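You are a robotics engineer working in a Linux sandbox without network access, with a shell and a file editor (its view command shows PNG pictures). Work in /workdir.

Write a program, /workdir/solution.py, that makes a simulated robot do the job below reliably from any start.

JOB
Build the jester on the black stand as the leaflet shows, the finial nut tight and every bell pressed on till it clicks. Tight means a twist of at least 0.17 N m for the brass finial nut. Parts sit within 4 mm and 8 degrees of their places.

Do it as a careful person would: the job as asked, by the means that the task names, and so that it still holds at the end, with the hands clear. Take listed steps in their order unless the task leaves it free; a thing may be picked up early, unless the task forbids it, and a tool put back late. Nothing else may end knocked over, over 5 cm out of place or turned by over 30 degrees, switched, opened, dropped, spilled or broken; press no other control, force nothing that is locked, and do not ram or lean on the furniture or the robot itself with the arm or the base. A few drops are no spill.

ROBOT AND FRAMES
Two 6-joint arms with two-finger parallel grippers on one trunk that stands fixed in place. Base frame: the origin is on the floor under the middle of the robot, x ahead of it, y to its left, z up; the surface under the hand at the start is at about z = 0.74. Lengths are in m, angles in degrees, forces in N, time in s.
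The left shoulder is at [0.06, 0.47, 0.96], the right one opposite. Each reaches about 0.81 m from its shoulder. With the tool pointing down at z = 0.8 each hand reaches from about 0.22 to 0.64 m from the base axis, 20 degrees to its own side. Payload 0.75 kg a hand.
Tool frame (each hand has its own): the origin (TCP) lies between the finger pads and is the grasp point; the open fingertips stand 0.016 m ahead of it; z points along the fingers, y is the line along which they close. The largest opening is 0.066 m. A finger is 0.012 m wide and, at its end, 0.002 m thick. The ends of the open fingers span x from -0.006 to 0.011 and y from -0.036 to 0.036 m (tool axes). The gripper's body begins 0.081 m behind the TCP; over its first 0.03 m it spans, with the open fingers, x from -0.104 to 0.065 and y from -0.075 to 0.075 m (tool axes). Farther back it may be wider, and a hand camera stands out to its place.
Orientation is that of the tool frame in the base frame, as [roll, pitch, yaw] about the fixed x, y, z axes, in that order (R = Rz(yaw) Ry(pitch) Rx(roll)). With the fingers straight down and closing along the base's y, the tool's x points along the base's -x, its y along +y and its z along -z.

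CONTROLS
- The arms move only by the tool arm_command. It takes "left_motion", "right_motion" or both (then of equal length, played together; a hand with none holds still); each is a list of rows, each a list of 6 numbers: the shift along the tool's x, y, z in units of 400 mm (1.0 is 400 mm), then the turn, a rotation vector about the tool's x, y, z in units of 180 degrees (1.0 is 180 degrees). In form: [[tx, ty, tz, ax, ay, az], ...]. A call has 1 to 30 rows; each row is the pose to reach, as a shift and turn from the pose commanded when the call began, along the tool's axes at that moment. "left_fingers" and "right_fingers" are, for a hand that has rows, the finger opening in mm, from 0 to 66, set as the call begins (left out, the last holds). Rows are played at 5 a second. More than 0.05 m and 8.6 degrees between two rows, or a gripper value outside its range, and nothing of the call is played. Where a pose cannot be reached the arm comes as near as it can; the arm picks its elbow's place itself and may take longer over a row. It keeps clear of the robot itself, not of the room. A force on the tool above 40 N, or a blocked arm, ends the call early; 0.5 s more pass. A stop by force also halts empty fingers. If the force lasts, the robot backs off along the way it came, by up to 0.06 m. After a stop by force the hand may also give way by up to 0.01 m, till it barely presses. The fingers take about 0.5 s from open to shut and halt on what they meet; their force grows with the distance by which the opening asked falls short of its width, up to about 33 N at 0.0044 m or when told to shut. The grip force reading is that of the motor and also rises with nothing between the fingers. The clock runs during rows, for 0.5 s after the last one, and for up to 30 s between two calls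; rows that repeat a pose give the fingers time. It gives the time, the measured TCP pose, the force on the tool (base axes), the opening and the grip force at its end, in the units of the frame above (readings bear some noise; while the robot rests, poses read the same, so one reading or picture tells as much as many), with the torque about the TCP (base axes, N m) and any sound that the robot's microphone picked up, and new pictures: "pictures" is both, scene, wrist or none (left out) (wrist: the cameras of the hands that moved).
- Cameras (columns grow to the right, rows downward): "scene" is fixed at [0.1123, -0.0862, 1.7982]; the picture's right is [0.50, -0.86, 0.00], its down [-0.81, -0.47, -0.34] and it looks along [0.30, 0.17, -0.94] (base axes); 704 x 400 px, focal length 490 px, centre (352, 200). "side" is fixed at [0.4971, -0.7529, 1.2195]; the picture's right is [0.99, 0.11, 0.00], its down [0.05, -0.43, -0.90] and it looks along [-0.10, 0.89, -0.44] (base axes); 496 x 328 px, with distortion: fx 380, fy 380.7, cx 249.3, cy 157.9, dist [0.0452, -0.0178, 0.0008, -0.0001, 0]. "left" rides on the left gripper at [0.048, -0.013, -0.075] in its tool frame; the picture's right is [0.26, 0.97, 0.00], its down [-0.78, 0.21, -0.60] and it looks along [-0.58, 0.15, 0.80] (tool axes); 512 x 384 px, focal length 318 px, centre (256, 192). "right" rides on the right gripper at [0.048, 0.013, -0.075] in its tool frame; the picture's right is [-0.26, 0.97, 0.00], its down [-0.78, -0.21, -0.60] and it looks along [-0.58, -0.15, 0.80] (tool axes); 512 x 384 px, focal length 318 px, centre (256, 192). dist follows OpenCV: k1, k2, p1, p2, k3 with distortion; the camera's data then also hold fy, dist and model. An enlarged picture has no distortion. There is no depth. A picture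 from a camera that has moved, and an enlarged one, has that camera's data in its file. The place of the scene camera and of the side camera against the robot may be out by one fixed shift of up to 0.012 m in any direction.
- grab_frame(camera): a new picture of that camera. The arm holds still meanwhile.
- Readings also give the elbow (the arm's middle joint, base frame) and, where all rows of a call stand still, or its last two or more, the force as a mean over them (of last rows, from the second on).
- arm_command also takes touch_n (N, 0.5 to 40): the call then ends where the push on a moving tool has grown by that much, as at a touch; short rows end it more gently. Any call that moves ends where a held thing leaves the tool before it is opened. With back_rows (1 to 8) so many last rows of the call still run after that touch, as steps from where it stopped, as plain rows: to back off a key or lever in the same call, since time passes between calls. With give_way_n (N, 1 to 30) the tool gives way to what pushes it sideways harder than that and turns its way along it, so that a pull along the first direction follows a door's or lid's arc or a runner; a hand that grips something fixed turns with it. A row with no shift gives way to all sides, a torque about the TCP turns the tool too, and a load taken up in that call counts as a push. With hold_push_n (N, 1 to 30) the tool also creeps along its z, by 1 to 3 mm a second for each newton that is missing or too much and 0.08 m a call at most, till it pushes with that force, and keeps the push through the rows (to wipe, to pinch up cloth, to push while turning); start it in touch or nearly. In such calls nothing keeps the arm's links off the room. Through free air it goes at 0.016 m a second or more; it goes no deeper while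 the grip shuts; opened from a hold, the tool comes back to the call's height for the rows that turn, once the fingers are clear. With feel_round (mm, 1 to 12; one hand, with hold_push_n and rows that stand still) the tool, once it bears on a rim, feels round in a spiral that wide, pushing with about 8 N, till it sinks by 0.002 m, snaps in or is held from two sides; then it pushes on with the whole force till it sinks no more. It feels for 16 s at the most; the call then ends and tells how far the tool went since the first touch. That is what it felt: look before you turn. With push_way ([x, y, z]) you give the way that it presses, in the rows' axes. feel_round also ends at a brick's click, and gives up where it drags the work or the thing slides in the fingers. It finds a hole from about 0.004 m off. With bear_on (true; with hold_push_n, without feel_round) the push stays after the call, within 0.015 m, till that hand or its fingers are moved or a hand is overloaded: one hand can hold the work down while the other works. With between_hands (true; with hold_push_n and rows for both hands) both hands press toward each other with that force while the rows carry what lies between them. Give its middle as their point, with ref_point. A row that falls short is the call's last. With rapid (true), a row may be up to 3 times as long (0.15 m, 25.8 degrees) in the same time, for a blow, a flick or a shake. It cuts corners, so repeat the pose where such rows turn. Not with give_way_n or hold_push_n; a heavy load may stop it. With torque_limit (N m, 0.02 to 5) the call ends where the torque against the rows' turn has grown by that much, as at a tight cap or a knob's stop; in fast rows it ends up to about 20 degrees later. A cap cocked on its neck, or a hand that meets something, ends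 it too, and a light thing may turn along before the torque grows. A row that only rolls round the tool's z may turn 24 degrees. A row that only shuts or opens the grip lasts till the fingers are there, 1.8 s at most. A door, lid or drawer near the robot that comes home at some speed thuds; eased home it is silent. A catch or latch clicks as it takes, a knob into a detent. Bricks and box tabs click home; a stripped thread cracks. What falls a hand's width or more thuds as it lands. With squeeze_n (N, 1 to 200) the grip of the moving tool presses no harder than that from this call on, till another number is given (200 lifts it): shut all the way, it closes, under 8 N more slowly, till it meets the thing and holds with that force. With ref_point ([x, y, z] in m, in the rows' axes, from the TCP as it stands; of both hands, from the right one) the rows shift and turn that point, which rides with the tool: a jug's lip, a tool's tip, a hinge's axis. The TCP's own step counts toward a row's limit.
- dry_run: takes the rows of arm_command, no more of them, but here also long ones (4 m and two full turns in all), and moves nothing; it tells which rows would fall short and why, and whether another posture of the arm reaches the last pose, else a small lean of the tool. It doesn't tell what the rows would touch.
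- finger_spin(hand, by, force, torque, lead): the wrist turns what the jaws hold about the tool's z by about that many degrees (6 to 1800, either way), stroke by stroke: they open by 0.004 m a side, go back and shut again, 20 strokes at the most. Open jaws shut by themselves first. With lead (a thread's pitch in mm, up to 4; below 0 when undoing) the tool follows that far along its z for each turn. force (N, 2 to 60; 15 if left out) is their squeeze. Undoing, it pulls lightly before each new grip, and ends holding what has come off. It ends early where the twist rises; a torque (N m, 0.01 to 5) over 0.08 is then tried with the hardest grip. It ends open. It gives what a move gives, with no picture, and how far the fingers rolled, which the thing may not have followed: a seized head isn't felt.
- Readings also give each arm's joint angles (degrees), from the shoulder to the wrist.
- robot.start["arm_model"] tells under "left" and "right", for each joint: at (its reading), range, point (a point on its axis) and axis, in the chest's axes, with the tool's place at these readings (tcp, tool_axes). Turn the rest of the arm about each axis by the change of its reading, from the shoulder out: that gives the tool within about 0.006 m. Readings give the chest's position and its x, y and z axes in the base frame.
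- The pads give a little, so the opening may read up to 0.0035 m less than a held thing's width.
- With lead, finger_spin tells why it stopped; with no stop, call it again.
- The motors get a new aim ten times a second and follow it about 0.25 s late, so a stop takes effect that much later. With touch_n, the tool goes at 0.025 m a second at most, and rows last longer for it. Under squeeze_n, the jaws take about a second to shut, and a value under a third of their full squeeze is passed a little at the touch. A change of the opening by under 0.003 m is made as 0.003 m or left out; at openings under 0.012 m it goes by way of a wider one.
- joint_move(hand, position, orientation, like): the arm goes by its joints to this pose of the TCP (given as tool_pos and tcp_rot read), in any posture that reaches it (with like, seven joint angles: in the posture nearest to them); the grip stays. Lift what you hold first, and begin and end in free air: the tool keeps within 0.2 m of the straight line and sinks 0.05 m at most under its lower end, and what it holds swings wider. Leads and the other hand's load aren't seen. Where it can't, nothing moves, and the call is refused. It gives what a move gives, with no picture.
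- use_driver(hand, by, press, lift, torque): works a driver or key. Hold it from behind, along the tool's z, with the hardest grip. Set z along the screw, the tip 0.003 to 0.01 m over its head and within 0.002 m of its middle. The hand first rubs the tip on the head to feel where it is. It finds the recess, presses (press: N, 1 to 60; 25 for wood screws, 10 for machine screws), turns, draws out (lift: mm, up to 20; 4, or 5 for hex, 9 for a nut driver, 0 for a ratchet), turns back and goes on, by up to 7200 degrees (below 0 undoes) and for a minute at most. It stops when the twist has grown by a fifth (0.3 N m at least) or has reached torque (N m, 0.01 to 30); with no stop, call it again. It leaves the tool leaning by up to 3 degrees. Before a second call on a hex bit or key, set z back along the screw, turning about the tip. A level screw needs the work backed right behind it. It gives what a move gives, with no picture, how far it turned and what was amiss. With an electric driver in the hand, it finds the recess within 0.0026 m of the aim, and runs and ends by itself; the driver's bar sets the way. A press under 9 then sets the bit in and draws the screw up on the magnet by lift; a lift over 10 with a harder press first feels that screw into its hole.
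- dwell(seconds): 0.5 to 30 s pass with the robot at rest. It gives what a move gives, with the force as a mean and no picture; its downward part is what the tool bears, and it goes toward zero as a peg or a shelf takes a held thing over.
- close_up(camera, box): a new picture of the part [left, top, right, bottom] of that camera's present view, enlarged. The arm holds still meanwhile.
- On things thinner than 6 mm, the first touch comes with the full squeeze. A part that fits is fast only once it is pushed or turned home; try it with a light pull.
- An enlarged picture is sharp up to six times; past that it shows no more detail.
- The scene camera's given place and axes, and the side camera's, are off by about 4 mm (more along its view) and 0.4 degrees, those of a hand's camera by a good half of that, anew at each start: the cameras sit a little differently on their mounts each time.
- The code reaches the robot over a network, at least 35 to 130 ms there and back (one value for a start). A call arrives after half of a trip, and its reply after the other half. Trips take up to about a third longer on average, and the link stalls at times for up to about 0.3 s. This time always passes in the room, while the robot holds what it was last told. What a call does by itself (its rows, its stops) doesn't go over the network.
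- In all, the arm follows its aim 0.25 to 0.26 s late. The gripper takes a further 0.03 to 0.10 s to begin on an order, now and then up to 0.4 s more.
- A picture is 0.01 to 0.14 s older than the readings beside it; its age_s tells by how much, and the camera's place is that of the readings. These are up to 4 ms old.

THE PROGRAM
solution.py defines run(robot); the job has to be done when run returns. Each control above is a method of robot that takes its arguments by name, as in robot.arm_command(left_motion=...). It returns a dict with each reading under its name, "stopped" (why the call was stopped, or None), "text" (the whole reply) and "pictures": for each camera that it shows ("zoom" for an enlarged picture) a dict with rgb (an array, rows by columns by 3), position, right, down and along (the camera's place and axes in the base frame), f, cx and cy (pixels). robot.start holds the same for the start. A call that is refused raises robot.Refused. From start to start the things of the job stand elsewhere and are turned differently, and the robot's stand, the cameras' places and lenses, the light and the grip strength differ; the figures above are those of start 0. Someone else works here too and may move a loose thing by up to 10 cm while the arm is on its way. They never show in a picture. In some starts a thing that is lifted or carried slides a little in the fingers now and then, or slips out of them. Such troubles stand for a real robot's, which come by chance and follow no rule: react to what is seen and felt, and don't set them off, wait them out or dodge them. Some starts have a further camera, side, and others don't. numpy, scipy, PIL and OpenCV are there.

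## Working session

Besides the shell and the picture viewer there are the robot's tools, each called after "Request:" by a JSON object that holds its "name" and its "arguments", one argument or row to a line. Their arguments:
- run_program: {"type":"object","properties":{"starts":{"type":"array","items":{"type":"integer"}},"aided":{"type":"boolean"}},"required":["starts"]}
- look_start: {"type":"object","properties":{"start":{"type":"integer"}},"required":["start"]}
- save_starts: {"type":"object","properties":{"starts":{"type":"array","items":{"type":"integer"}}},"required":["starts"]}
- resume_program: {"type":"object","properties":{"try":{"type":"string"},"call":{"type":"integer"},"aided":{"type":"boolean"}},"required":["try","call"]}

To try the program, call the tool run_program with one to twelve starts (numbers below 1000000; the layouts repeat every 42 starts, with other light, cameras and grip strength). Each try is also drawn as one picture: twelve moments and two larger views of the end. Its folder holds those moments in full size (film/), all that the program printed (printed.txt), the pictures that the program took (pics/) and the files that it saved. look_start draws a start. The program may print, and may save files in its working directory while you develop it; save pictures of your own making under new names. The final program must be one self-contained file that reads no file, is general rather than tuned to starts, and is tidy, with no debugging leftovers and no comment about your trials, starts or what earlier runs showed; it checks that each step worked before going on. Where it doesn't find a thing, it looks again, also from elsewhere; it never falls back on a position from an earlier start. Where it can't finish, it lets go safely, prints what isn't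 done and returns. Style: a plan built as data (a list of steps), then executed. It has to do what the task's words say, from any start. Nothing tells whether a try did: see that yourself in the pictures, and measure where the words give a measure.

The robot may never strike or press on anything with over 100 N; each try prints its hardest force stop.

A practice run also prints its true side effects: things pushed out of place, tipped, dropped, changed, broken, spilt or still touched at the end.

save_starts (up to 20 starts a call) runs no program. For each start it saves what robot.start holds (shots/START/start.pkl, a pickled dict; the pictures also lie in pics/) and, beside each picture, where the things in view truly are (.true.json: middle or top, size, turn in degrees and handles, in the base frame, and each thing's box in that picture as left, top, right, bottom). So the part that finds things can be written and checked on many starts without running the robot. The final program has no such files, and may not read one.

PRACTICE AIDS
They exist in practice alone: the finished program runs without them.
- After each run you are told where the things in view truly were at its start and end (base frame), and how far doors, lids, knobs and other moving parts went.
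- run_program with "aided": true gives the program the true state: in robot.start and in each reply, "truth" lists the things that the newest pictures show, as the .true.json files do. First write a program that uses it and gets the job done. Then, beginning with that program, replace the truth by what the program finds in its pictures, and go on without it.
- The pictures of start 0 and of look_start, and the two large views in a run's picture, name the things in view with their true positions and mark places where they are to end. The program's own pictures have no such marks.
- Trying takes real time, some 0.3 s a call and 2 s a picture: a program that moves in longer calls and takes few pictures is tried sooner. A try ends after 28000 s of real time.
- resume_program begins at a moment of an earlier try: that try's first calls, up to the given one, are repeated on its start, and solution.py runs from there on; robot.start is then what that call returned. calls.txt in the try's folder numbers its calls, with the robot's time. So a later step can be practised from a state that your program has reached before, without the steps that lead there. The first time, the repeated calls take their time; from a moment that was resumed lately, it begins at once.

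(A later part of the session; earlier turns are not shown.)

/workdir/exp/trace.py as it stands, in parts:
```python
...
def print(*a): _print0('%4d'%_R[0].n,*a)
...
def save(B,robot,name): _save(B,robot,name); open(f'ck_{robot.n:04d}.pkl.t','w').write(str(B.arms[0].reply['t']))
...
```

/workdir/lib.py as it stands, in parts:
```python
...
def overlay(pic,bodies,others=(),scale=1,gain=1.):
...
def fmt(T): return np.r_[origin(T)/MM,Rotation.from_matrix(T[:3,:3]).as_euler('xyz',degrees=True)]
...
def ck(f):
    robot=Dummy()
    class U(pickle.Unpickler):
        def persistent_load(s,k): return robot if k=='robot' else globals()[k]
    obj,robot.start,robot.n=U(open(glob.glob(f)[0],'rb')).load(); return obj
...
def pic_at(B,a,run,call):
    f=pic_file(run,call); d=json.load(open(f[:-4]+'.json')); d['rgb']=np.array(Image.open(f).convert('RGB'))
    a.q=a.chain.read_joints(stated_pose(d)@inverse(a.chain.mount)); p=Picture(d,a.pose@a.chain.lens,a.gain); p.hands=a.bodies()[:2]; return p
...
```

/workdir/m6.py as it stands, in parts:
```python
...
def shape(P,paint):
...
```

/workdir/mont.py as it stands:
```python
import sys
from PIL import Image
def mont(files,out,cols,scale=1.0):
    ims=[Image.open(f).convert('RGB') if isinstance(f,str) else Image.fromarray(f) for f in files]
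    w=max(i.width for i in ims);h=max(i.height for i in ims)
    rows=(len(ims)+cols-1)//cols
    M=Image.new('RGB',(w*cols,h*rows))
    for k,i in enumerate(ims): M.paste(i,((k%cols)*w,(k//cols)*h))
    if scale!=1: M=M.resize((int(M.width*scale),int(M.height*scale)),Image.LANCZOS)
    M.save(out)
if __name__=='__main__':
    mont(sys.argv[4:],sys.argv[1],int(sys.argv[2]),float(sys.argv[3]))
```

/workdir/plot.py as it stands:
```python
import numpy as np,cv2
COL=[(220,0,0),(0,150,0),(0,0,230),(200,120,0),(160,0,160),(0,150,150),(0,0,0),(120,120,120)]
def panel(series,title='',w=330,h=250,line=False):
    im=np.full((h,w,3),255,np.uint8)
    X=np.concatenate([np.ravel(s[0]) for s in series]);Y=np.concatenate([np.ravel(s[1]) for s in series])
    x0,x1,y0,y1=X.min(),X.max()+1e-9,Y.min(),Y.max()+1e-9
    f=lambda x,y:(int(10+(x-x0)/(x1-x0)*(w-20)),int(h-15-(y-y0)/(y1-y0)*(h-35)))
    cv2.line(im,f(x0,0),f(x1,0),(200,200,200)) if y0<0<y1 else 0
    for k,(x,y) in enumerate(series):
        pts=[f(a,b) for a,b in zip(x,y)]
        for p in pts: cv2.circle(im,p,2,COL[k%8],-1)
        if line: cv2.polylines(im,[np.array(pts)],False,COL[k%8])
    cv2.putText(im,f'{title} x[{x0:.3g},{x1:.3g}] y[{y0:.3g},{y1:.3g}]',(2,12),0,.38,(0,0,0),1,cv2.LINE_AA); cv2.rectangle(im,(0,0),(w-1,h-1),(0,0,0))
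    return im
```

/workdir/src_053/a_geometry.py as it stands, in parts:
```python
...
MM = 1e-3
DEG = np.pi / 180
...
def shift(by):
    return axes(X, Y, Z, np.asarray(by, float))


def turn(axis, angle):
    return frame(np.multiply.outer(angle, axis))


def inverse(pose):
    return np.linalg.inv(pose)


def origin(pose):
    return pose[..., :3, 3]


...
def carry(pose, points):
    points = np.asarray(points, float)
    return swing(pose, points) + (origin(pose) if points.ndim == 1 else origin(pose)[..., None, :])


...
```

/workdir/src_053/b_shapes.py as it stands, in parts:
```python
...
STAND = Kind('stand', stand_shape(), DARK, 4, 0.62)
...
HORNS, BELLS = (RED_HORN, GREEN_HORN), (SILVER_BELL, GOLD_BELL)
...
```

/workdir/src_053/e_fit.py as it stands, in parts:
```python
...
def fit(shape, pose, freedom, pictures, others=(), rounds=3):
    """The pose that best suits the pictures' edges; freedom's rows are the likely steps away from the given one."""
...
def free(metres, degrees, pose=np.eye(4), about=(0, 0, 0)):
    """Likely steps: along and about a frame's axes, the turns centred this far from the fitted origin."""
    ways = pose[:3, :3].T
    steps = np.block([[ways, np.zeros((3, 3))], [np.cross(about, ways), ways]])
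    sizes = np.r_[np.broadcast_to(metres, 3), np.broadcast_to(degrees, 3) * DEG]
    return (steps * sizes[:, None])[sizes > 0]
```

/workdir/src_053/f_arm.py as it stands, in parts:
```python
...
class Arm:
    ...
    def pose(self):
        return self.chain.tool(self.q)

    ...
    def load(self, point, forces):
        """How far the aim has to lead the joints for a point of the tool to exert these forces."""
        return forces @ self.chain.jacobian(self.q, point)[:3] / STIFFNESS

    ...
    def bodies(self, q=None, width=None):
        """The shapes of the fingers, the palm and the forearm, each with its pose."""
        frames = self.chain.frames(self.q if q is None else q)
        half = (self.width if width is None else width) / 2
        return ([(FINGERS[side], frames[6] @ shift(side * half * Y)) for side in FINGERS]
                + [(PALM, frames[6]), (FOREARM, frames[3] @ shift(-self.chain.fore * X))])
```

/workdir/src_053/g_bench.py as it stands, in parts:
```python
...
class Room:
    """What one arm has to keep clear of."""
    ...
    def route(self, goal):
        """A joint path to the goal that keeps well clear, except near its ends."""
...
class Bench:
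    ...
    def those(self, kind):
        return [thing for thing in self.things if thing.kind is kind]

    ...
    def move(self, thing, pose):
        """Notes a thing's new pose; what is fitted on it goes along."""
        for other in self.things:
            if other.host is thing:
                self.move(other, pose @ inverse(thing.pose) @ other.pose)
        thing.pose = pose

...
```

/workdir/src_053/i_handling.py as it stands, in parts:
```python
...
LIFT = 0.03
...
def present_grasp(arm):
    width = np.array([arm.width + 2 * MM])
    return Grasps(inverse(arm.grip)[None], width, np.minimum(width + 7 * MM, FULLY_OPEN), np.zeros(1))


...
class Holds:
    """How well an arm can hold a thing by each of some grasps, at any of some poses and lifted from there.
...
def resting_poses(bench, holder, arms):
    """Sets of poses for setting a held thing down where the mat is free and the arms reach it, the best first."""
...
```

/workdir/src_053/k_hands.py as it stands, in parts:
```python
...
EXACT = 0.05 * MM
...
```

View /workdir/v/a.png

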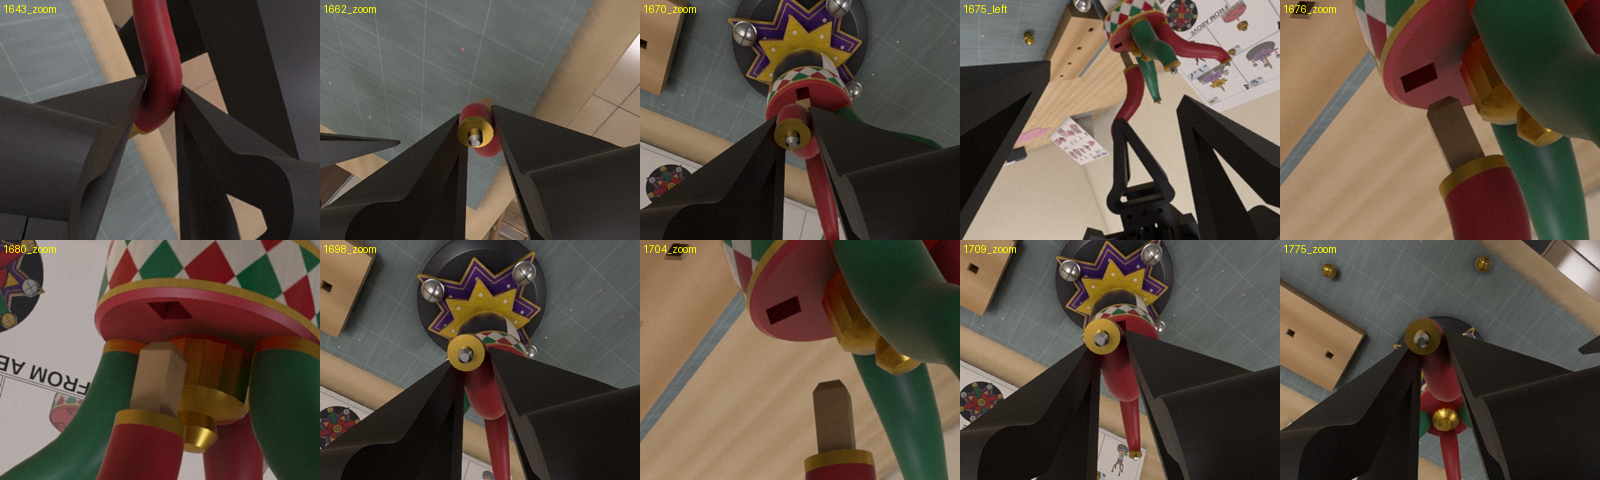

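```bash
cd /workdir && ls runs/046_start126 | grep ck_ | tr '\n' ' '; ls -d runs/*start18 runs/*start60 2>/dev/null; cat src/l_fitting.py
```

```text
ck_0061.pkl ck_0061.pkl.t ck_0126.pkl ck_0126.pkl.t ck_0194.pkl ck_0194.pkl.t ck_0258.pkl ck_0258.pkl.t ck_0333.pkl ck_0333.pkl.t ck_0395.pkl ck_0395.pkl.t ck_0469.pkl ck_0469.pkl.t ck_0531.pkl ck_0531.pkl.t ck_0589.pkl ck_0589.pkl.t ck_0671.pkl ck_0671.pkl.t ck_1007.pkl ck_1007.pkl.t ck_1110.pkl ck_1110.pkl.t ck_1210.pkl ck_1210.pkl.t ck_1313.pkl ck_1313.pkl.t ck_1411.pkl ck_1411.pkl.t ck_1471.pkl ck_1471.pkl.t ck_1481s.pkl ck_1591.pkl ck_1591.pkl.t ck_1684.pkl ck_1684.pkl.t ck_1748.pkl ck_1748.pkl.t runs/038_start18
runs/040_start60


# ---------------------------------------------------------------- measuring what is built

def follow_host(bench, host, pictures):
    """Notes where whole pictures show a built thing; tells whether they do."""
    tilt = 0 if host.kind is STAND else 2
    freedom = free([2.5 * MM, 2.5 * MM, tilt * MM], [tilt, tilt, 2 * tilt], about=host.middle - origin(host.pose))
    seen = bench.refit(host, freedom, pictures)
    if seen.share > 0.45 * host.kind.clarity:
        bench.follow(host, seen.pose)
    return seen.share > 0.45 * host.kind.clarity


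def likeliest_pose(search, stand, built):
    """The pose of the stand, near the supposed one, at which the paints of what is built get most votes."""
    points, paints = [], []
    for thing in built:
        shape = thing.kind.shape
        shown = (shape.paints == thing.kind.paint) & (shape.normals[:, 2] > -0.3)
        points.extend(carry(inverse(stand.pose) @ thing.pose, thinned(shape.skin[shown[shape.skin_faces]], 9 * MM)))
        paints += [thing.kind.paint] * (len(points) - len(paints))
    weights = np.where(np.equal(paints, DARK), 0.3, 1)

    def best_of(poses):
        marks = sum(np.maximum(votes, 0) @ weights for _, votes in search.poll(paints, carry(poses, points)))
        return -marks.max(), poses[marks.argmax()]

    pose = stand.pose
    for steps in (np.arange(-130, 131, 10) * MM, np.arange(-14, 15, 2) * MM):
        poses = shift(lattice(steps, steps, [0])) @ pose
        pose = cheapest(best_of(poses @ spin) for spin in turn(Z, np.arange(-45, 45, 5) * DEG))[1]
    return pose


def find_stand(bench, arm):
    """Looks from afar for the stand with all that is on it."""
    bench.reseat()
    stand = bench.those(STAND)[0]
    before, built = stand.pose, [thing for thing in bench.things if thing.host or thing is stand]
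    base = next((thing for thing in built if thing.kind is RUFF), stand)
    others = [thing for thing in bench.things if thing not in built]
    search = Search(bench, bench.views(arm, base, 30, radius=0.22)[0], others)
    bench.move(stand, likeliest_pose(search, stand, built))
    pictures = bench.views(arm, base, 42)[1]
    for _ in range(2):
        seen = bench.refit(base, free([3 * MM, 3 * MM, 0], [0, 0, 4 * (base is not stand)]), pictures)
        bench.move(stand, seen.pose @ inverse(base.pose) @ stand.pose)
    if seen.share < 0.45 * base.kind.clarity:
        bench.move(stand, before)
    for head in set(built) & set(bench.those(HEAD)):
        follow_face(bench, arm, head)


def follow_face(bench, arm, head):
    """Settles by the light and dark of the fitted head which of its four ways the stand is turned."""
    lights, whites = [], []
    for picture in bench.views(arm, head, 45, radius=0.07)[0]:
        uv = picture.pixels(4)
        faces = np.array([nearest_faces(picture, [(MASKED_HEAD, pose)], uv) for pose in head.pose @ spins(4)])
        seen = faces[0, 0] < nearest_faces(picture, bench.bodies(head) + picture.hands, uv)[0]
        lights.extend(np.log(sample(picture.rgb, uv).min(1)[seen] + 10))
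        whites.extend(faces[:, 1, seen].T == WHITE)
    likeness = unit((whites - np.mean(whites, 0)).T) @ unit(lights - np.mean(lights)) if lights else np.zeros(4)
    if likeness.max() < 0.35:
        raise Setback('the face cannot be made out')
    bench.move(head.host, head.host.pose @ spins(4)[likeness.argmax()])


def sight_host(bench, arm, host, mouth):
    """Measures where a built thing is, above all round its point that is to take the next one."""
    kind = host.kind
    for _ in range(2):
        point = carry(host.pose, mouth)
        whole, close = bench.views(arm, host, 42, point, 0.03 if kind is STAND else 0.022)
        if not follow_host(bench, host, whole):
            find_stand(bench, arm)
        if norm(carry(host.pose, mouth) - point) < 8 * MM:
            break
    seen = bench.refit(host, free([1.2 * MM, 1.2 * MM, 0.7 * MM], [0, 0, 2]), close)
    if kind in (STAND, CROWN):
        starts = host.pose @ turn(Z, np.arange(-40, 41, 10) * DEG)
        seen = seen.or_else(bench.refit(host, free([1.5 * MM, 1.5 * MM, 0.7 * MM], [0, 0, 5]), close, starts), 1.05)
    if seen.share < 0.4 * kind.clarity:
        bench.reseat()
        raise Setback('the %s is not where it was' % kind.name)
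    bench.follow(host, seen.pose)


def sight_seat(bench, arm, thing, host, seat):
    """Notes the pose of a thing that should be on its seat; tells whether it is near there, and whether it is home."""
    thing.pose = host.pose @ seat
    whole, close = bench.views(arm, thing, 45)
    follow_host(bench, host, whole)
    thing.pose = seat = host.pose @ seat
    seen = bench.refit(thing, free([1.5 * MM, 1.5 * MM, 3 * MM], 3, about=thing.middle - origin(seat)), close)
    off = gap(seat, seen.pose) * np.r_[[1] * 5, thing.kind.symmetry != ROUND]
    thing.pose, near = seen.pose, seen.share > 0.45 * thing.kind.clarity
    return near, near and norm(off[:3]) < 3.5 * MM and norm(off[3:]) < 10 * DEG


# ---------------------------------------------------------------- fitting things on

HOVER = 0.012
STEADY_SLANT = 0.2
WRIGGLES = np.array([4 * Z, -4 * Z, 3 * X, 3 * Y, -3 * X, -3 * Y, 8 * Z, -8 * Z]) * DEG


def align(bench, picture, thing, least):
    """Shifts a picture's camera so that it shows a thing where that is known to be; tells whether it shows it."""
    picture.slack, picture.doubt = EXACT, 3 * MM
    seen = bench.refit(thing, free([2 * MM, 2 * MM, 0], 0, picture.pose), [picture], shape=SLIT_BELLS.get(thing.kind))
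    picture.pose = shift(origin(thing.pose - seen.pose)) @ picture.pose
    return seen.share > least * thing.kind.clarity and seen.length > 0.015


class Guide:
    """Moves a held thing along the vertical through its seat; heights count from there."""

    def __init__(self, bench, arm, place, host):
        self.bench, self.arm, self.thing, self.place, self.host = bench, arm, arm.held, place, host
        self.offset, self.twist = np.zeros(3), np.zeros(3)
        self.vantages = []
        self.first_grip = self.lined_grip = arm.grip
        self.host_at_rest = host.pose
        bench.sounds.clear()

    @property
    def seat(self):
        return self.host.pose @ self.thing.seat

    @property
    def point(self):
        return carry(self.arm.grip, self.place.tip)

    @property
    def miss(self):
        return carry(self.arm.pose, self.point) - carry(self.seat, self.place.tip)

    @property
    def height(self):
        return self.miss[2]

    @property
    def is_astray(self):
        """Whether the thing has slid off beside a small seat."""
        return self.host.kind is not STAND and norm(self.miss[:2]) > 10 * MM

    @property
    def is_deep(self):
        """Whether the thing is so far on that it may be let go."""
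        return self.bench.clicked or self.height < min(self.place.entry - 8 * MM, 0.03) and not self.is_astray

    @property
    def slip(self):
        """How far the thing has tipped in the fingers since it was lined up."""
        return norm(self.arm.grip[:3, 2] - self.lined_grip[:3, 2])

    @property
    def creep(self):
        """How far the thing has slid in the fingers since it was taken."""
        return carry(self.arm.grip - self.first_grip, self.thing.kind.shape.middle)

    @property
    def is_awry(self):
        """Whether a push might drive the thing out of the fingers."""
        return abs(self.creep[0]) > 2.5 * MM or abs(self.creep[2]) > 7 * MM

    def tool(self, height):
        tip = nudged(self.seat @ shift(self.place.tip), np.r_[self.offset + height * Z, self.twist])
        spin = rotvec_of(inverse(self.arm.grip) @ self.lined_grip)[2] * (self.thing.kind.symmetry == ROUND)
        return tip @ shift(-self.place.tip) @ inverse(self.arm.grip @ turn(Z, spin))

    def line_up(self):
        """Brings the thing over its seat, and for a small seat the other hand's camera beside it."""
        bench, arm, place, host = self.bench, self.arm, self.place, self.host
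        cost, seat = place.holds(bench, arm, self.thing, present_grasp(arm), host).best(0)
        if cost == np.inf or self.thing.kind in BELLS and arm.grip[2, 2] > -0.5:
            raise Setback('the %s cannot be seated as it is held' % self.thing.kind.name)
        if self.thing.kind is HEAD:
            host.pose = seat @ inverse(place.seat)
        self.thing.seat, self.lined_grip = inverse(host.pose) @ seat, arm.grip
        bench.make_way_for(arm)
        bench.travel(arm, arm.chain.joints(self.tool(place.rise)))
        arm.settle(self.tool(place.entry + HOVER), -Z, self.point, 0.8 * MM)
        self.choose_vantages()
        self.take_bearings()

    def choose_vantages(self):
        """Finds postures from which the other hand's camera sees a small seat from new sides."""
        other, mouth = self.bench.other(self.arm), carry(self.host.pose, self.place.mouth)
        self.vantages, camera = [], self.arm.pose @ self.arm.chain.lens
        with contextlib.suppress(Setback):
            for aside in (90, 65)[:(self.host.kind is not STAND) + (self.thing.kind in HORNS)]:
                ways = swing(tool_axes(azimuth(mouth - origin(camera)) + np.array([-aside, aside]) * DEG, 59 * DEG), Z)
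                self.vantages.append(self.bench.vantage(other, [self.host, self.thing], ways, mouth + 8 * MM * Z, 0.018))
                camera = other.chain.predict(self.vantages[-1])[0]

    def side_views(self):
        """The other hand's pictures of the seat that show the thing too."""
        other, pictures = self.bench.other(self.arm), []
        for posture in sorted(self.vantages, key=lambda q: norm(q - other.goal)):
            with contextlib.suppress(NoWay):
                if norm(posture - other.goal) > DEG:
                    self.bench.view(other, posture)
                pictures.append(self.bench.shoot(other, carry(self.host.pose, self.place.mouth) + HOVER * Z, 0.03))
        return [picture for picture in pictures if align(self.bench, picture, self.thing, 0.3)]

    def take_bearings(self):
        """Sees how the thing sits in the fingers, and just where its seat is from there."""
        bench, arm, host = self.bench, self.arm, self.host
        mouth, held = carry(host.pose, self.place.mouth), check_grip(bench, arm)
        pictures = [bench.shoot(arm) if host.kind is STAND else bench.shoot(arm, mouth, 0.022)]
        pictures[0].slack = EXACT
        sides = self.side_views()
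        if sides:
            for side in sides:
                side.slack = MM
            fit_grip(bench, arm, [held] + sides)
            pictures += [side for side in sides if align(bench, side, self.thing, 0.4)]
        seen = bench.refit(host, free([1.2 * MM, 1.2 * MM, 0.9 * MM], [0, 0, 1]), pictures)
        if self.thing.kind in BELLS:
            starts = shift([-8 * MM * Z, -4 * MM * Z, 0 * Z, 4 * MM * Z, self.miss]) @ host.pose
            freedom = free([MM, MM, 2 * MM], 2, about=mouth - origin(host.pose))
            seen = seen.or_else(bench.refit(host, freedom, pictures, starts), 1.5)
        if host.kind is CROWN:
            starts = host.pose @ turn(Z, np.arange(-16, 17, 8) * DEG)
            seen = seen.or_else(bench.refit(host, free([3 * MM, 3 * MM, MM], [0, 0, 4]), pictures, starts), 1.1)
        dangles = carry(seen.pose - self.host_at_rest, self.place.mouth)[2] > 6 * MM
        if seen.share > 0.5 * host.kind.clarity and host.kind is not STAND and not dangles:
            bench.follow(host, seen.pose)
        elif seen.share < 0.25 * host.kind.clarity and seen.length > 0.05 * seen.share:
            raise Setback('the %s has moved' % host.kind.name)

    def press(self, force):
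        self.arm.exert(self.arm.q, self.point, np.outer([-force] * 3, Z))

    def wriggle(self):
        """Turns the caught thing this way and that under a push; stays at a turn that lets it sink, if one does."""
        arm, height, twist = self.arm, self.height, self.twist
        self.offset = self.miss * [1, 1, 0]
        for self.twist in np.r_[twist + WRIGGLES, [twist]]:
            arm.play(arm.led(arm.line(self.tool(height)), arm.load(self.point, -8 * Z)))
            if self.height < height - 2 * MM:
                return True
        return False

    def urge(self, goal, forces):
        for force in forces:
            self.press(force)
            if self.height < goal + 1.4 * MM or self.bench.clicked or self.is_astray:
                return True
        return False

    def sink(self, height, stride):
        """Goes down stride by stride, pressing and wriggling where the thing hangs back; False if it is held up."""
        goal, gentle = self.height, (5, 8) if self.thing.kind in (NUT, *HORNS) else (6, 11)
        while goal > height and not self.is_astray:
            goal = max(height, min(goal, self.height) - stride)
            self.arm.glide(self.tool(goal), max(2 * MM, stride / 5))
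            if self.height > goal + 2.5 * MM and not self.urge(goal, gentle):
                caught = self.height < self.place.entry - 4 * MM
                if caught and self.wriggle():
                    goal = self.height
                elif not (self.is_deep and self.urge(goal, (18, 25))):
                    return False
        return not self.is_astray

    def lift(self):
        self.arm.ease()
        self.arm.slide((self.place.entry + HOVER - self.height) * Z, 3 * MM)
        self.arm.take_aim()
        self.twist = np.zeros(3)
        self.take_bearings()

    def enter(self):
        """Gets the thing started: where it lands on the rim, it is lifted and tried at the next likeliest place."""
        entry, places = self.place.entry, lattice(*[np.arange(-4, 4.1, 0.25) * MM] * 2, [0])
        belief = np.exp(-dot(places, places) / (2 * (1.3 * MM) ** 2))
        for _ in range(10):
            if self.slip > 8 * DEG:
                self.line_up()
                continue
            self.offset = places[belief.argmax()]
            self.arm.settle(self.tool(entry + 4 * MM), -Z, self.point)
            if self.sink(max(0, entry - 22 * MM), 10 * MM if entry < 8 * MM else 7 * MM) or self.is_deep:
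                return
            for tried in (self.offset, self.miss):
                belief *= 1 - 0.65 * np.exp(-(norm((places - tried)[:, :2], axis=1) / (1.1 * MM)) ** 4)
            self.lift()
        raise Setback('the %s does not go on' % self.thing.kind.name)


def slide_home(guide):
    guide.enter()
    if not guide.sink(0, 15 * MM) and not guide.is_deep:
        raise Setback('the %s jams' % guide.thing.kind.name)
    for force in (6, 12):
        guide.press(force)


def set_on_thread(guide):
    """Sets the nut on the tip of the thread, till the cameras show it resting there squarely."""
    for _ in range(4):
        guide.enter()
        guide.press(7)
        guide.take_bearings()
        if guide.height < 3 * MM and norm(guide.miss[:2]) < 2 * MM and guide.slip < 8 * DEG:
            return guide.press(10)
        guide.lift()
    raise Setback('the nut does not sit on the thread')


def press_bell(guide, hardest):
    """Presses ever harder, aslant and tipping along with the host, till the bell clicks or slips."""
    bench, arm, start, creep = guide.bench, guide.arm, guide.arm.pose, guide.creep
    pinch, slant = carry(start, PINCH), swing(guide.host.pose, guide.place.slant)
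    lever = pinch - origin(guide.host.pose)
    slant /= max(1, norm(np.cross(slant, start[:3, 1])) / STEADY_SLANT)
    for force in range(7, hardest + 1, 3):
        moved = carry(arm.pose, PINCH) - pinch
        way = ramp(moved @ unit(slant), 3 * MM, 0.5 * MM) * slant - Z
        tool = frame(np.cross(lever, moved) / dot(lever, lever), pinch + moved * Z) @ shift(-pinch) @ start
        arm.exert(arm.chain.joints(tool), PINCH, np.outer([force] * 3, way))
        if not bench.clicked and force > 7:
            check_grip(bench, arm)
        sunk = (pinch - carry(arm.pose, PINCH))[2] > 12 * MM
        if bench.clicked or sunk or guide.slip > 16 * DEG or guide.is_awry or norm(guide.creep - creep) > 3 * MM:
            return


def press_home(guide, attempt):
    """Presses a bell up to three times, as long as the cameras show it square on its pin."""
    for hardest in (19, 25, 31):
        guide.take_bearings()
        centred = norm(guide.miss[:2]) < (1.3 + 0.4 * attempt) * MM and guide.slip < 10 * DEG
        if not centred or guide.is_awry or guide.height > guide.place.entry + (1 + attempt) * MM:
            return
        caught = guide.height < 3 * MM
        press_bell(guide, hardest)
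        if guide.bench.clicked or not caught or guide.slip > 10 * DEG:
            return
        guide.arm.glide(guide.tool(MM), 2 * MM)


def click_on(guide):
    for attempt in range(5):
        guide.enter()
        if not guide.bench.clicked:
            press_home(guide, attempt)
        if guide.bench.clicked:
            return
        guide.lift()
        if guide.is_awry:
            break
    raise Setback('the %s does not click' % guide.thing.kind.name)
```

```bash
cd /workdir && cat > q56.py <<'E'
from lib import *
import lib
B=ck('/workdir/runs/046_start126/ck_1313.pkl')
for t in B.things: print(t.kind.name,t.middle/MM,bool(t.host))
print(fmt(B.mat))
E
python3 q56.py; ls runs/038_start18 runs/040_start60 | grep ck_ | tr '\n' ' '
```

```text
rack [518.78 -97.63 761.01] False
leaflet [772.86 180.67 870.  ] False
stand [468.23 157.01 827.16] False
ruff [468.38 156.98 794.96] True
frill [468.39 157.63 809.9 ] True
crown [468.5  157.68 882.63] True
head [468.04 157.21 843.99] True
red horn [498.13 185.54 917.4 ] True
green horn [495.6  127.46 917.49] True
red horn [437.98 130.85 917.02] True
green horn [ 624.94 -177.36  753.22] False
nut [468.57 157.97 907.43] True
gold bell [ 358.05 -221.1   759.54] False
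gold bell [ 401.09 -224.31  759.82] False
gold bell [338.88   4.62 758.99] False
gold bell [304.86 229.36 757.36] False
silver bell [463.72 100.17 803.11] True
silver bell [473.01 213.79 803.11] True
silver bell [411.55 161.63 802.98] True
silver bell [525.17 152.33 803.25] True
[455.38 156.03 749.     0.     0.    -0.5 ]
ck_0061.pkl ck_0061.pkl.t ck_0132.pkl ck_0132.pkl.t ck_0191.pkl ck_0191.pkl.t ck_0258.pkl ck_0258.pkl.t ck_0334.pkl ck_0334.pkl.t ck_0402.pkl ck_0402.pkl.t ck_0471.pkl ck_0471.pkl.t ck_0535.pkl ck_0535.pkl.t ck_0598.pkl ck_0598.pkl.t ck_0667.pkl ck_0667.pkl.t ck_1147.pkl ck_1147.pkl.t ck_1247.pkl ck_1247.pkl.t ck_1346.pkl ck_1346.pkl.t ck_1468.pkl ck_1468.pkl.t ck_1567.pkl ck_1567.pkl.t ck_1624.pkl ck_1624.pkl.t ck_1702.pkl ck_1702.pkl.t ck_1762.pkl ck_1762.pkl.t ck_1819.pkl ck_1819.pkl.t ck_0061.pkl ck_0061.pkl.t ck_0129.pkl ck_0129.pkl.t ck_0168s.pkl ck_0250.pkl ck_0250.pkl.t ck_0316.pkl ck_0316.pkl.t ck_0392.pkl ck_0392.pkl.t ck_0472.pkl ck_0472.pkl.t ck_0546.pkl ck_0546.pkl.t ck_0580s.pkl ck_0625s.pkl ck_0697s.pkl ck_0768s.pkl ck_0844s.pkl ck_0861s.pkl ck_0894s.pkl ck_0967s.pkl ck_1020s.pkl ck_1169s.pkl ck_1242s.pkl 
```

```bash
cd /workdir && cat > q56.py <<'E'
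from lib import *
import lib
def state():
    B=ck('/workdir/runs/038_start18/ck_1468.pkl')
    B.dice=np.random.default_rng(0); B.setbacks=2
    st=B.those(STAND)[0]
    B.move(st,shift([.44,-.012,st.pose[2,3]])@turn(Z,44*DEG))
    return B
if __name__=='__main__':
    B=state()
    for t in B.things: print(t.kind.name,t.middle/MM,bool(t.host))
    print(fmt(B.mat))
    l,r=B.arms
    pic_at(B,l,'053_start1656',1631)
    p=pic_at(B,r,'053_start1656',1701); r.width=.008; p.hands=r.bodies()[:2]; p.slack=EXACT
    l.aim=l.q; r.aim=r.q
    h=[t for t in B.things if t.kind in HORNS and not t.host][0]; h.kind=HORNS[0]; h.lay=h.pose
    print(fmt(r.pose),r.q/DEG,l.q/DEG)
    best=None
    for tilt in range(-30,31,10):
      for dz in (-8,0,8):
        P=shift([.367,-.07,1.005+dz*MM])@turn(Z,-134*DEG)@turn(Y,tilt*DEG)@shift(-h.kind.shape.middle)
        g=inverse(r.pose)@P; g=shift(-carry(g,h.kind.shape.middle)[1]*Y)@g
        s=fit(h.kind.shape,r.pose@g,free(3*MM,5,about=h.kind.shape.middle),[p],[])
        if best is None or s.merit>best.merit: best=s
    print(best.share,fmt(best.pose),fmt(inverse(r.pose)@best.pose))
    Image.fromarray(overlay(p,[(h.kind.shape,best.pose)])).save('v/a.png')
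    r.held=h; h.pose=best.pose; r.grip=inverse(r.pose)@h.pose
    pickle.dump(r.grip,open('v/grip1656.pkl','wb'))
    for poses in resting_poses(B,r,B.arms):
        H=Holds(B,r,h,present_grasp(r),poses,LIFT)
        print(origin(poses[0])/MM,np.isfinite(H.strains).sum(),H.best(0)[0])
    t0=time.time()
    try: print(Room(B,l).route(np.array([35,-20,105,0,85,0])*DEG))
    except NoWay as e: print(e)
    print(time.time()-t0)
E
python3 q56.py
```

```text
rack [ 507.42 -234.33  761.01] False
leaflet [760.76  40.34 870.  ] False
stand [440.  -12.  827.1] False
ruff [440.25 -11.3  795.6 ] True
frill [440.06 -11.27 810.48] True
crown [440.28 -12.38 880.05] True
head [440.61 -11.45 844.43] True
red horn [469.67  15.69 914.83] True
green horn [411.44  15.8  912.26] True
red horn [615.12  12.26 751.15] False
green horn [466.28 -42.42 916.68] True
nut [440.26 -12.28 903.9 ] True
gold bell [ 411.72 -198.2   759.66] False
gold bell [ 296.88 -233.65  759.63] False
gold bell [ 284.51 -366.83  759.26] False
gold bell [302.34 -38.7  758.88] False
silver bell [383.28  -9.83 803.83] True
silver bell [497.24 -12.82 803.68] True
silver bell [441.76  45.65 803.93] True
silver bell [438.77 -68.31 803.58] True
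[446.35  16.21 749.     0.     0.    -1.  ]
[ 365.93  -73.43 1036.63  177.1   -11.79 -132.49] [ 51.49  50.06  15.68   2.32 126.33   7.23] [-67.17  11.28 106.7   60.8   28.51 -29.81]
0.5023471540426662 [ 380.45  -52.19  981.86   -2.72   -0.57 -132.84] [ -36.12    1.18   48.53 -179.83  -11.22   -0.22]
[325.27 146.38 757.54] 0 inf
[325.27 146.38 760.54] 0 inf
[326.1  146.23 766.16] 0 inf
[326.1  146.23 769.16] 0 inf
[ 320.82 -108.58  757.54] 0 inf
[ 320.82 -108.58  760.54] 0 inf
[ 321.65 -108.73  766.16] 0 inf
[ 321.65 -108.73  769.16] 0 inf
[326.32 206.37 757.54] 0 inf
[326.32 206.37 763.54] 0 inf
[326.32 206.37 772.54] 0 inf
[326.32 206.37 782.54] 0 inf
[327.15 206.22 766.16] 0 inf
[327.15 206.22 772.16] 0 inf
[327.15 206.22 781.16] 0 inf
[327.15 206.22 791.16] 0 inf
[355.46 196.75 767.41] 0 inf
[355.46 196.75 773.41] 0 inf
[355.46 196.75 782.41] 0 inf
[355.46 196.75 792.41] 0 inf
[370.79 175.59 757.54] 0 inf
[370.79 175.59 763.54] 0 inf
[370.79 175.59 772.54] 0 inf
[370.79 175.59 782.54] 0 inf
[371.62 175.44 766.16] 0 inf
[371.62 175.44 772.16] 0 inf
[371.62 175.44 781.16] 0 inf
[371.62 175.44 791.16] 0 inf
[399.93 165.97 767.41] 0 inf
[399.93 165.97 773.41] 0 inf
[399.93 165.97 782.41] 0 inf
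[399.93 165.97 792.41] 0 inf
[325.27 146.38 757.54] 0 inf
[325.27 146.38 763.54] 0 inf
[325.27 146.38 772.54] 0 inf
[325.27 146.38 782.54] 0 inf
[326.1  146.23 766.16] 0 inf
[326.1  146.23 772.16] 0 inf
[326.1  146.23 781.16] 0 inf
[326.1  146.23 791.16] 0 inf
[354.42 136.76 767.41] 0 inf
[354.42 136.76 773.41] 0 inf
[354.42 136.76 782.41] 0 inf
[354.42 136.76 792.41] 0 inf
[array([ 0.61, -0.35,  1.83,  0.  ,  1.48,  0.  ])]
0.02942943572998047
```

```bash
cd /workdir && python3 - <<'E'
import json,glob,re,numpy as np
fs=sorted(glob.glob('runs/053_start48160/pics/*.json'),key=lambda f:int(re.findall(r'(\d+)_\w+\.json',f)[0]))
L=[l.split() for l in open('runs/053_start48160/calls.txt')]
ks=[(int(l[0]),l[1]) for l in L if l[3] in('grab_frame','close_up')]
fs=fs[-len(ks):]
P=np.array([json.load(open(f))['position'] for f in fs])
for i in range(2,len(fs)):
    d=P[i]-P[i-1]; e=P[i-1]-P[i-2]
    if abs(d[2]-.028)<.012 and np.linalg.norm(d[:2])<.012 and abs(e[2]-.028)<.014 and np.linalg.norm(e[:2])<.02: print(i,ks[i],fs[i].split('/')[-1],P[i])
E
```

```text
337 (1299, '2486.0') 1368_zoom.json [ 0.573  -0.1425  0.878 ]
```

View /workdir/runs/053_start48160/film.png

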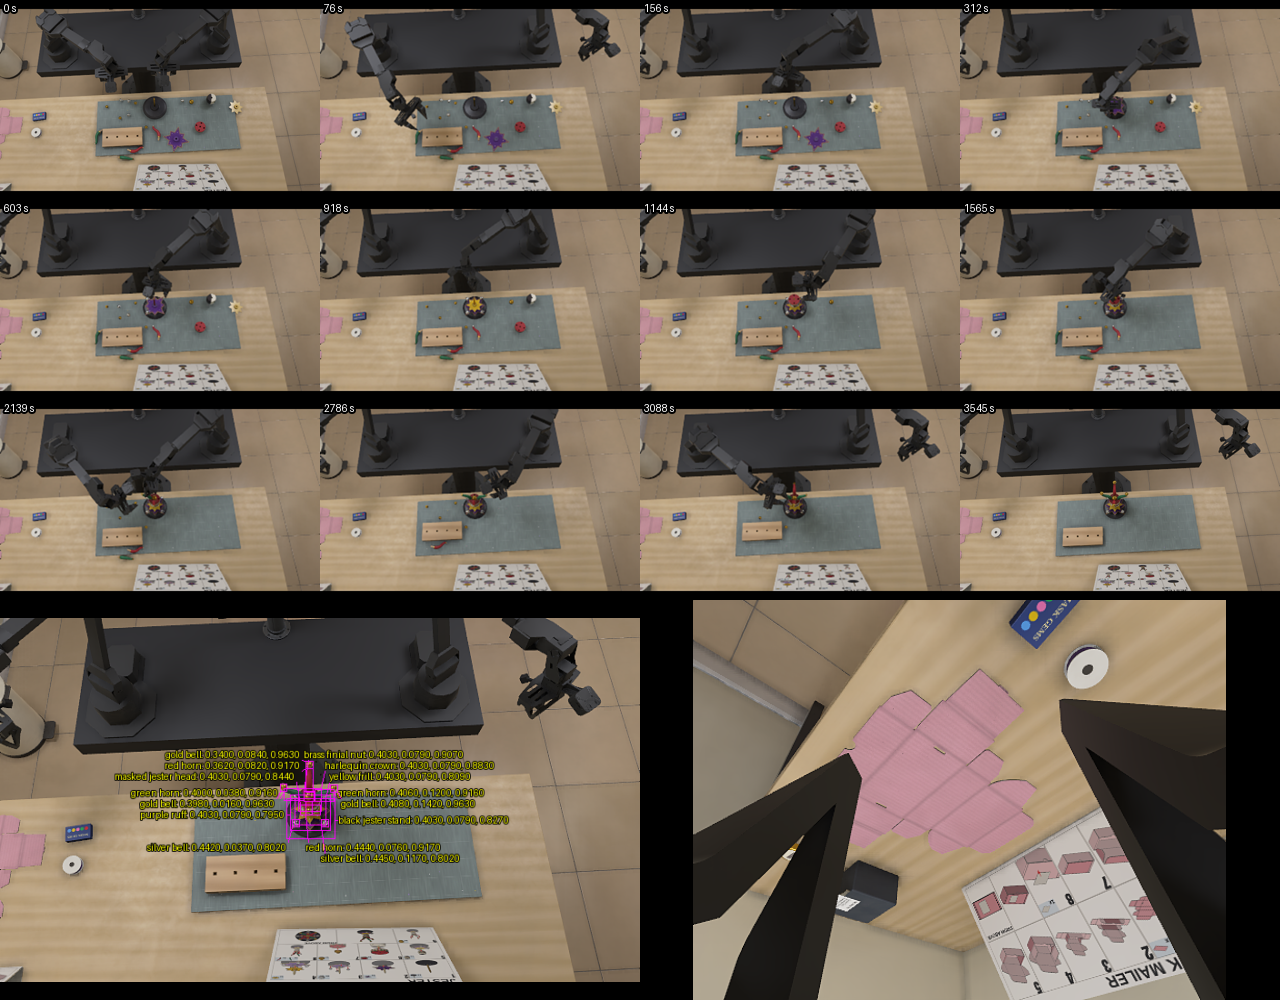

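```bash
cd /workdir && cat > pv.py <<'E'
import json,glob,re,sys,numpy as np
from PIL import Image, ImageDraw
run=sys.argv[1]; lo,hi=int(sys.argv[2]),int(sys.argv[3]); cols=int(sys.argv[4]) if len(sys.argv)>4 else 6
fs=sorted(glob.glob(f'runs/{run}/pics/*.json'),key=lambda f:int(re.findall(r'(\d+)_\w+\.json',f)[0]))
L=[l.split() for l in open(f'runs/{run}/calls.txt')]
ks=[(int(l[0]),l[1]) for l in L if l[3] in('grab_frame','close_up')]
fs=fs[-len(ks):]
sel=[(k,f) for k,f in zip(ks,fs) if lo<=k[0]<=hi]
W=1560//cols;H=W*3//4
im=Image.new('RGB',(W*cols,H*((len(sel)-1)//cols+1)))
for i,(k,f) in enumerate(sel):
    j=json.load(open(f)); print(k,np.round(j['position'],3),np.round(j['along'],2))
    p=Image.open(f[:-4]+'png').convert('RGB').resize((W,H)); ImageDraw.Draw(p).text((3,3),str(k),fill='yellow'); im.paste(p,(i%cols*W,i//cols*H))
im.save('v/a.png')
E
python3 pv.py 053_start48160 1270 1375 6
```

```text
(1270, '2442.4') [ 0.375 -0.071  0.972] [ 0.81 -0.22 -0.55]
(1271, '2442.6') [ 0.375 -0.071  0.972] [ 0.81 -0.22 -0.55]
(1274, '2447.3') [ 0.515 -0.26   0.979] [ 0.25  0.28 -0.93]
(1275, '2447.5') [ 0.515 -0.26   0.979] [ 0.25  0.28 -0.93]
(1279, '2456.8') [ 0.551 -0.153  0.838] [ 0.64  0.71 -0.3 ]
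(1280, '2456.9') [ 0.551 -0.153  0.837] [ 0.64  0.71 -0.31]
(1284, '2463.9') [ 0.565 -0.146  0.819] [ 0.63  0.71 -0.3 ]
(1289, '2472.0') [ 0.574 -0.14   0.829] [ 0.63  0.71 -0.3 ]
(1294, '2479.5') [ 0.574 -0.141  0.856] [ 0.63  0.72 -0.3 ]
(1299, '2486.0') [ 0.573 -0.142  0.878] [ 0.63  0.71 -0.31]
(1311, '2503.3') [ 0.399 -0.262  1.073] [ 0.23  0.01 -0.97]
(1314, '2509.9') [ 0.589 -0.264  1.077] [ 0.04 -0.07 -1.  ]
(1318, '2519.3') [ 0.356 -0.16   1.078] [ 0.28  0.28 -0.92]
(1321, '2526.3') [ 0.5   -0.132  1.077] [ 0.38 -0.02 -0.93]
(1326, '2539.4') [0.4   0.068 1.074] [ 0.15  0.07 -0.99]
(1329, '2546.2') [0.451 0.199 1.074] [ 0.48 -0.41 -0.77]
(1333, '2554.9') [0.446 0.22  1.078] [-0.09  0.08 -0.99]
(1336, '2560.9') [0.473 0.25  1.075] [ 0.51 -0.05 -0.86]
(1339, '2567.1') [0.42  0.392 1.079] [ 0.02 -0.13 -0.99]
(1343, '2575.5') [0.534 0.355 1.076] [ 0.28  0.17 -0.95]
(1346, '2581.5') [0.416 0.53  1.078] [ 0.14 -0.03 -0.99]
(1349, '2589.1') [0.61  0.557 1.075] [-0.02  0.02 -1.  ]
(1354, '2604.2') [ 0.496 -0.058  0.963] [ 0.65 -0.4  -0.64]
(1355, '2604.3') [ 0.496 -0.058  0.963] [ 0.65 -0.4  -0.64]
(1358, '2611.5') [ 0.585 -0.195  0.921] [ 0.07  0.71 -0.7 ]
(1359, '2611.6') [ 0.585 -0.195  0.921] [ 0.07  0.71 -0.7 ]
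(1363, '2621.3') [ 0.572 -0.228  0.828] [ 0.48  0.85 -0.23]
(1364, '2621.4') [ 0.572 -0.228  0.828] [ 0.48  0.85 -0.23]
(1368, '2628.6') [ 0.58  -0.215  0.81 ] [ 0.47  0.85 -0.23]
(1373, '2637.0') [ 0.586 -0.204  0.822] [ 0.47  0.85 -0.23]
```

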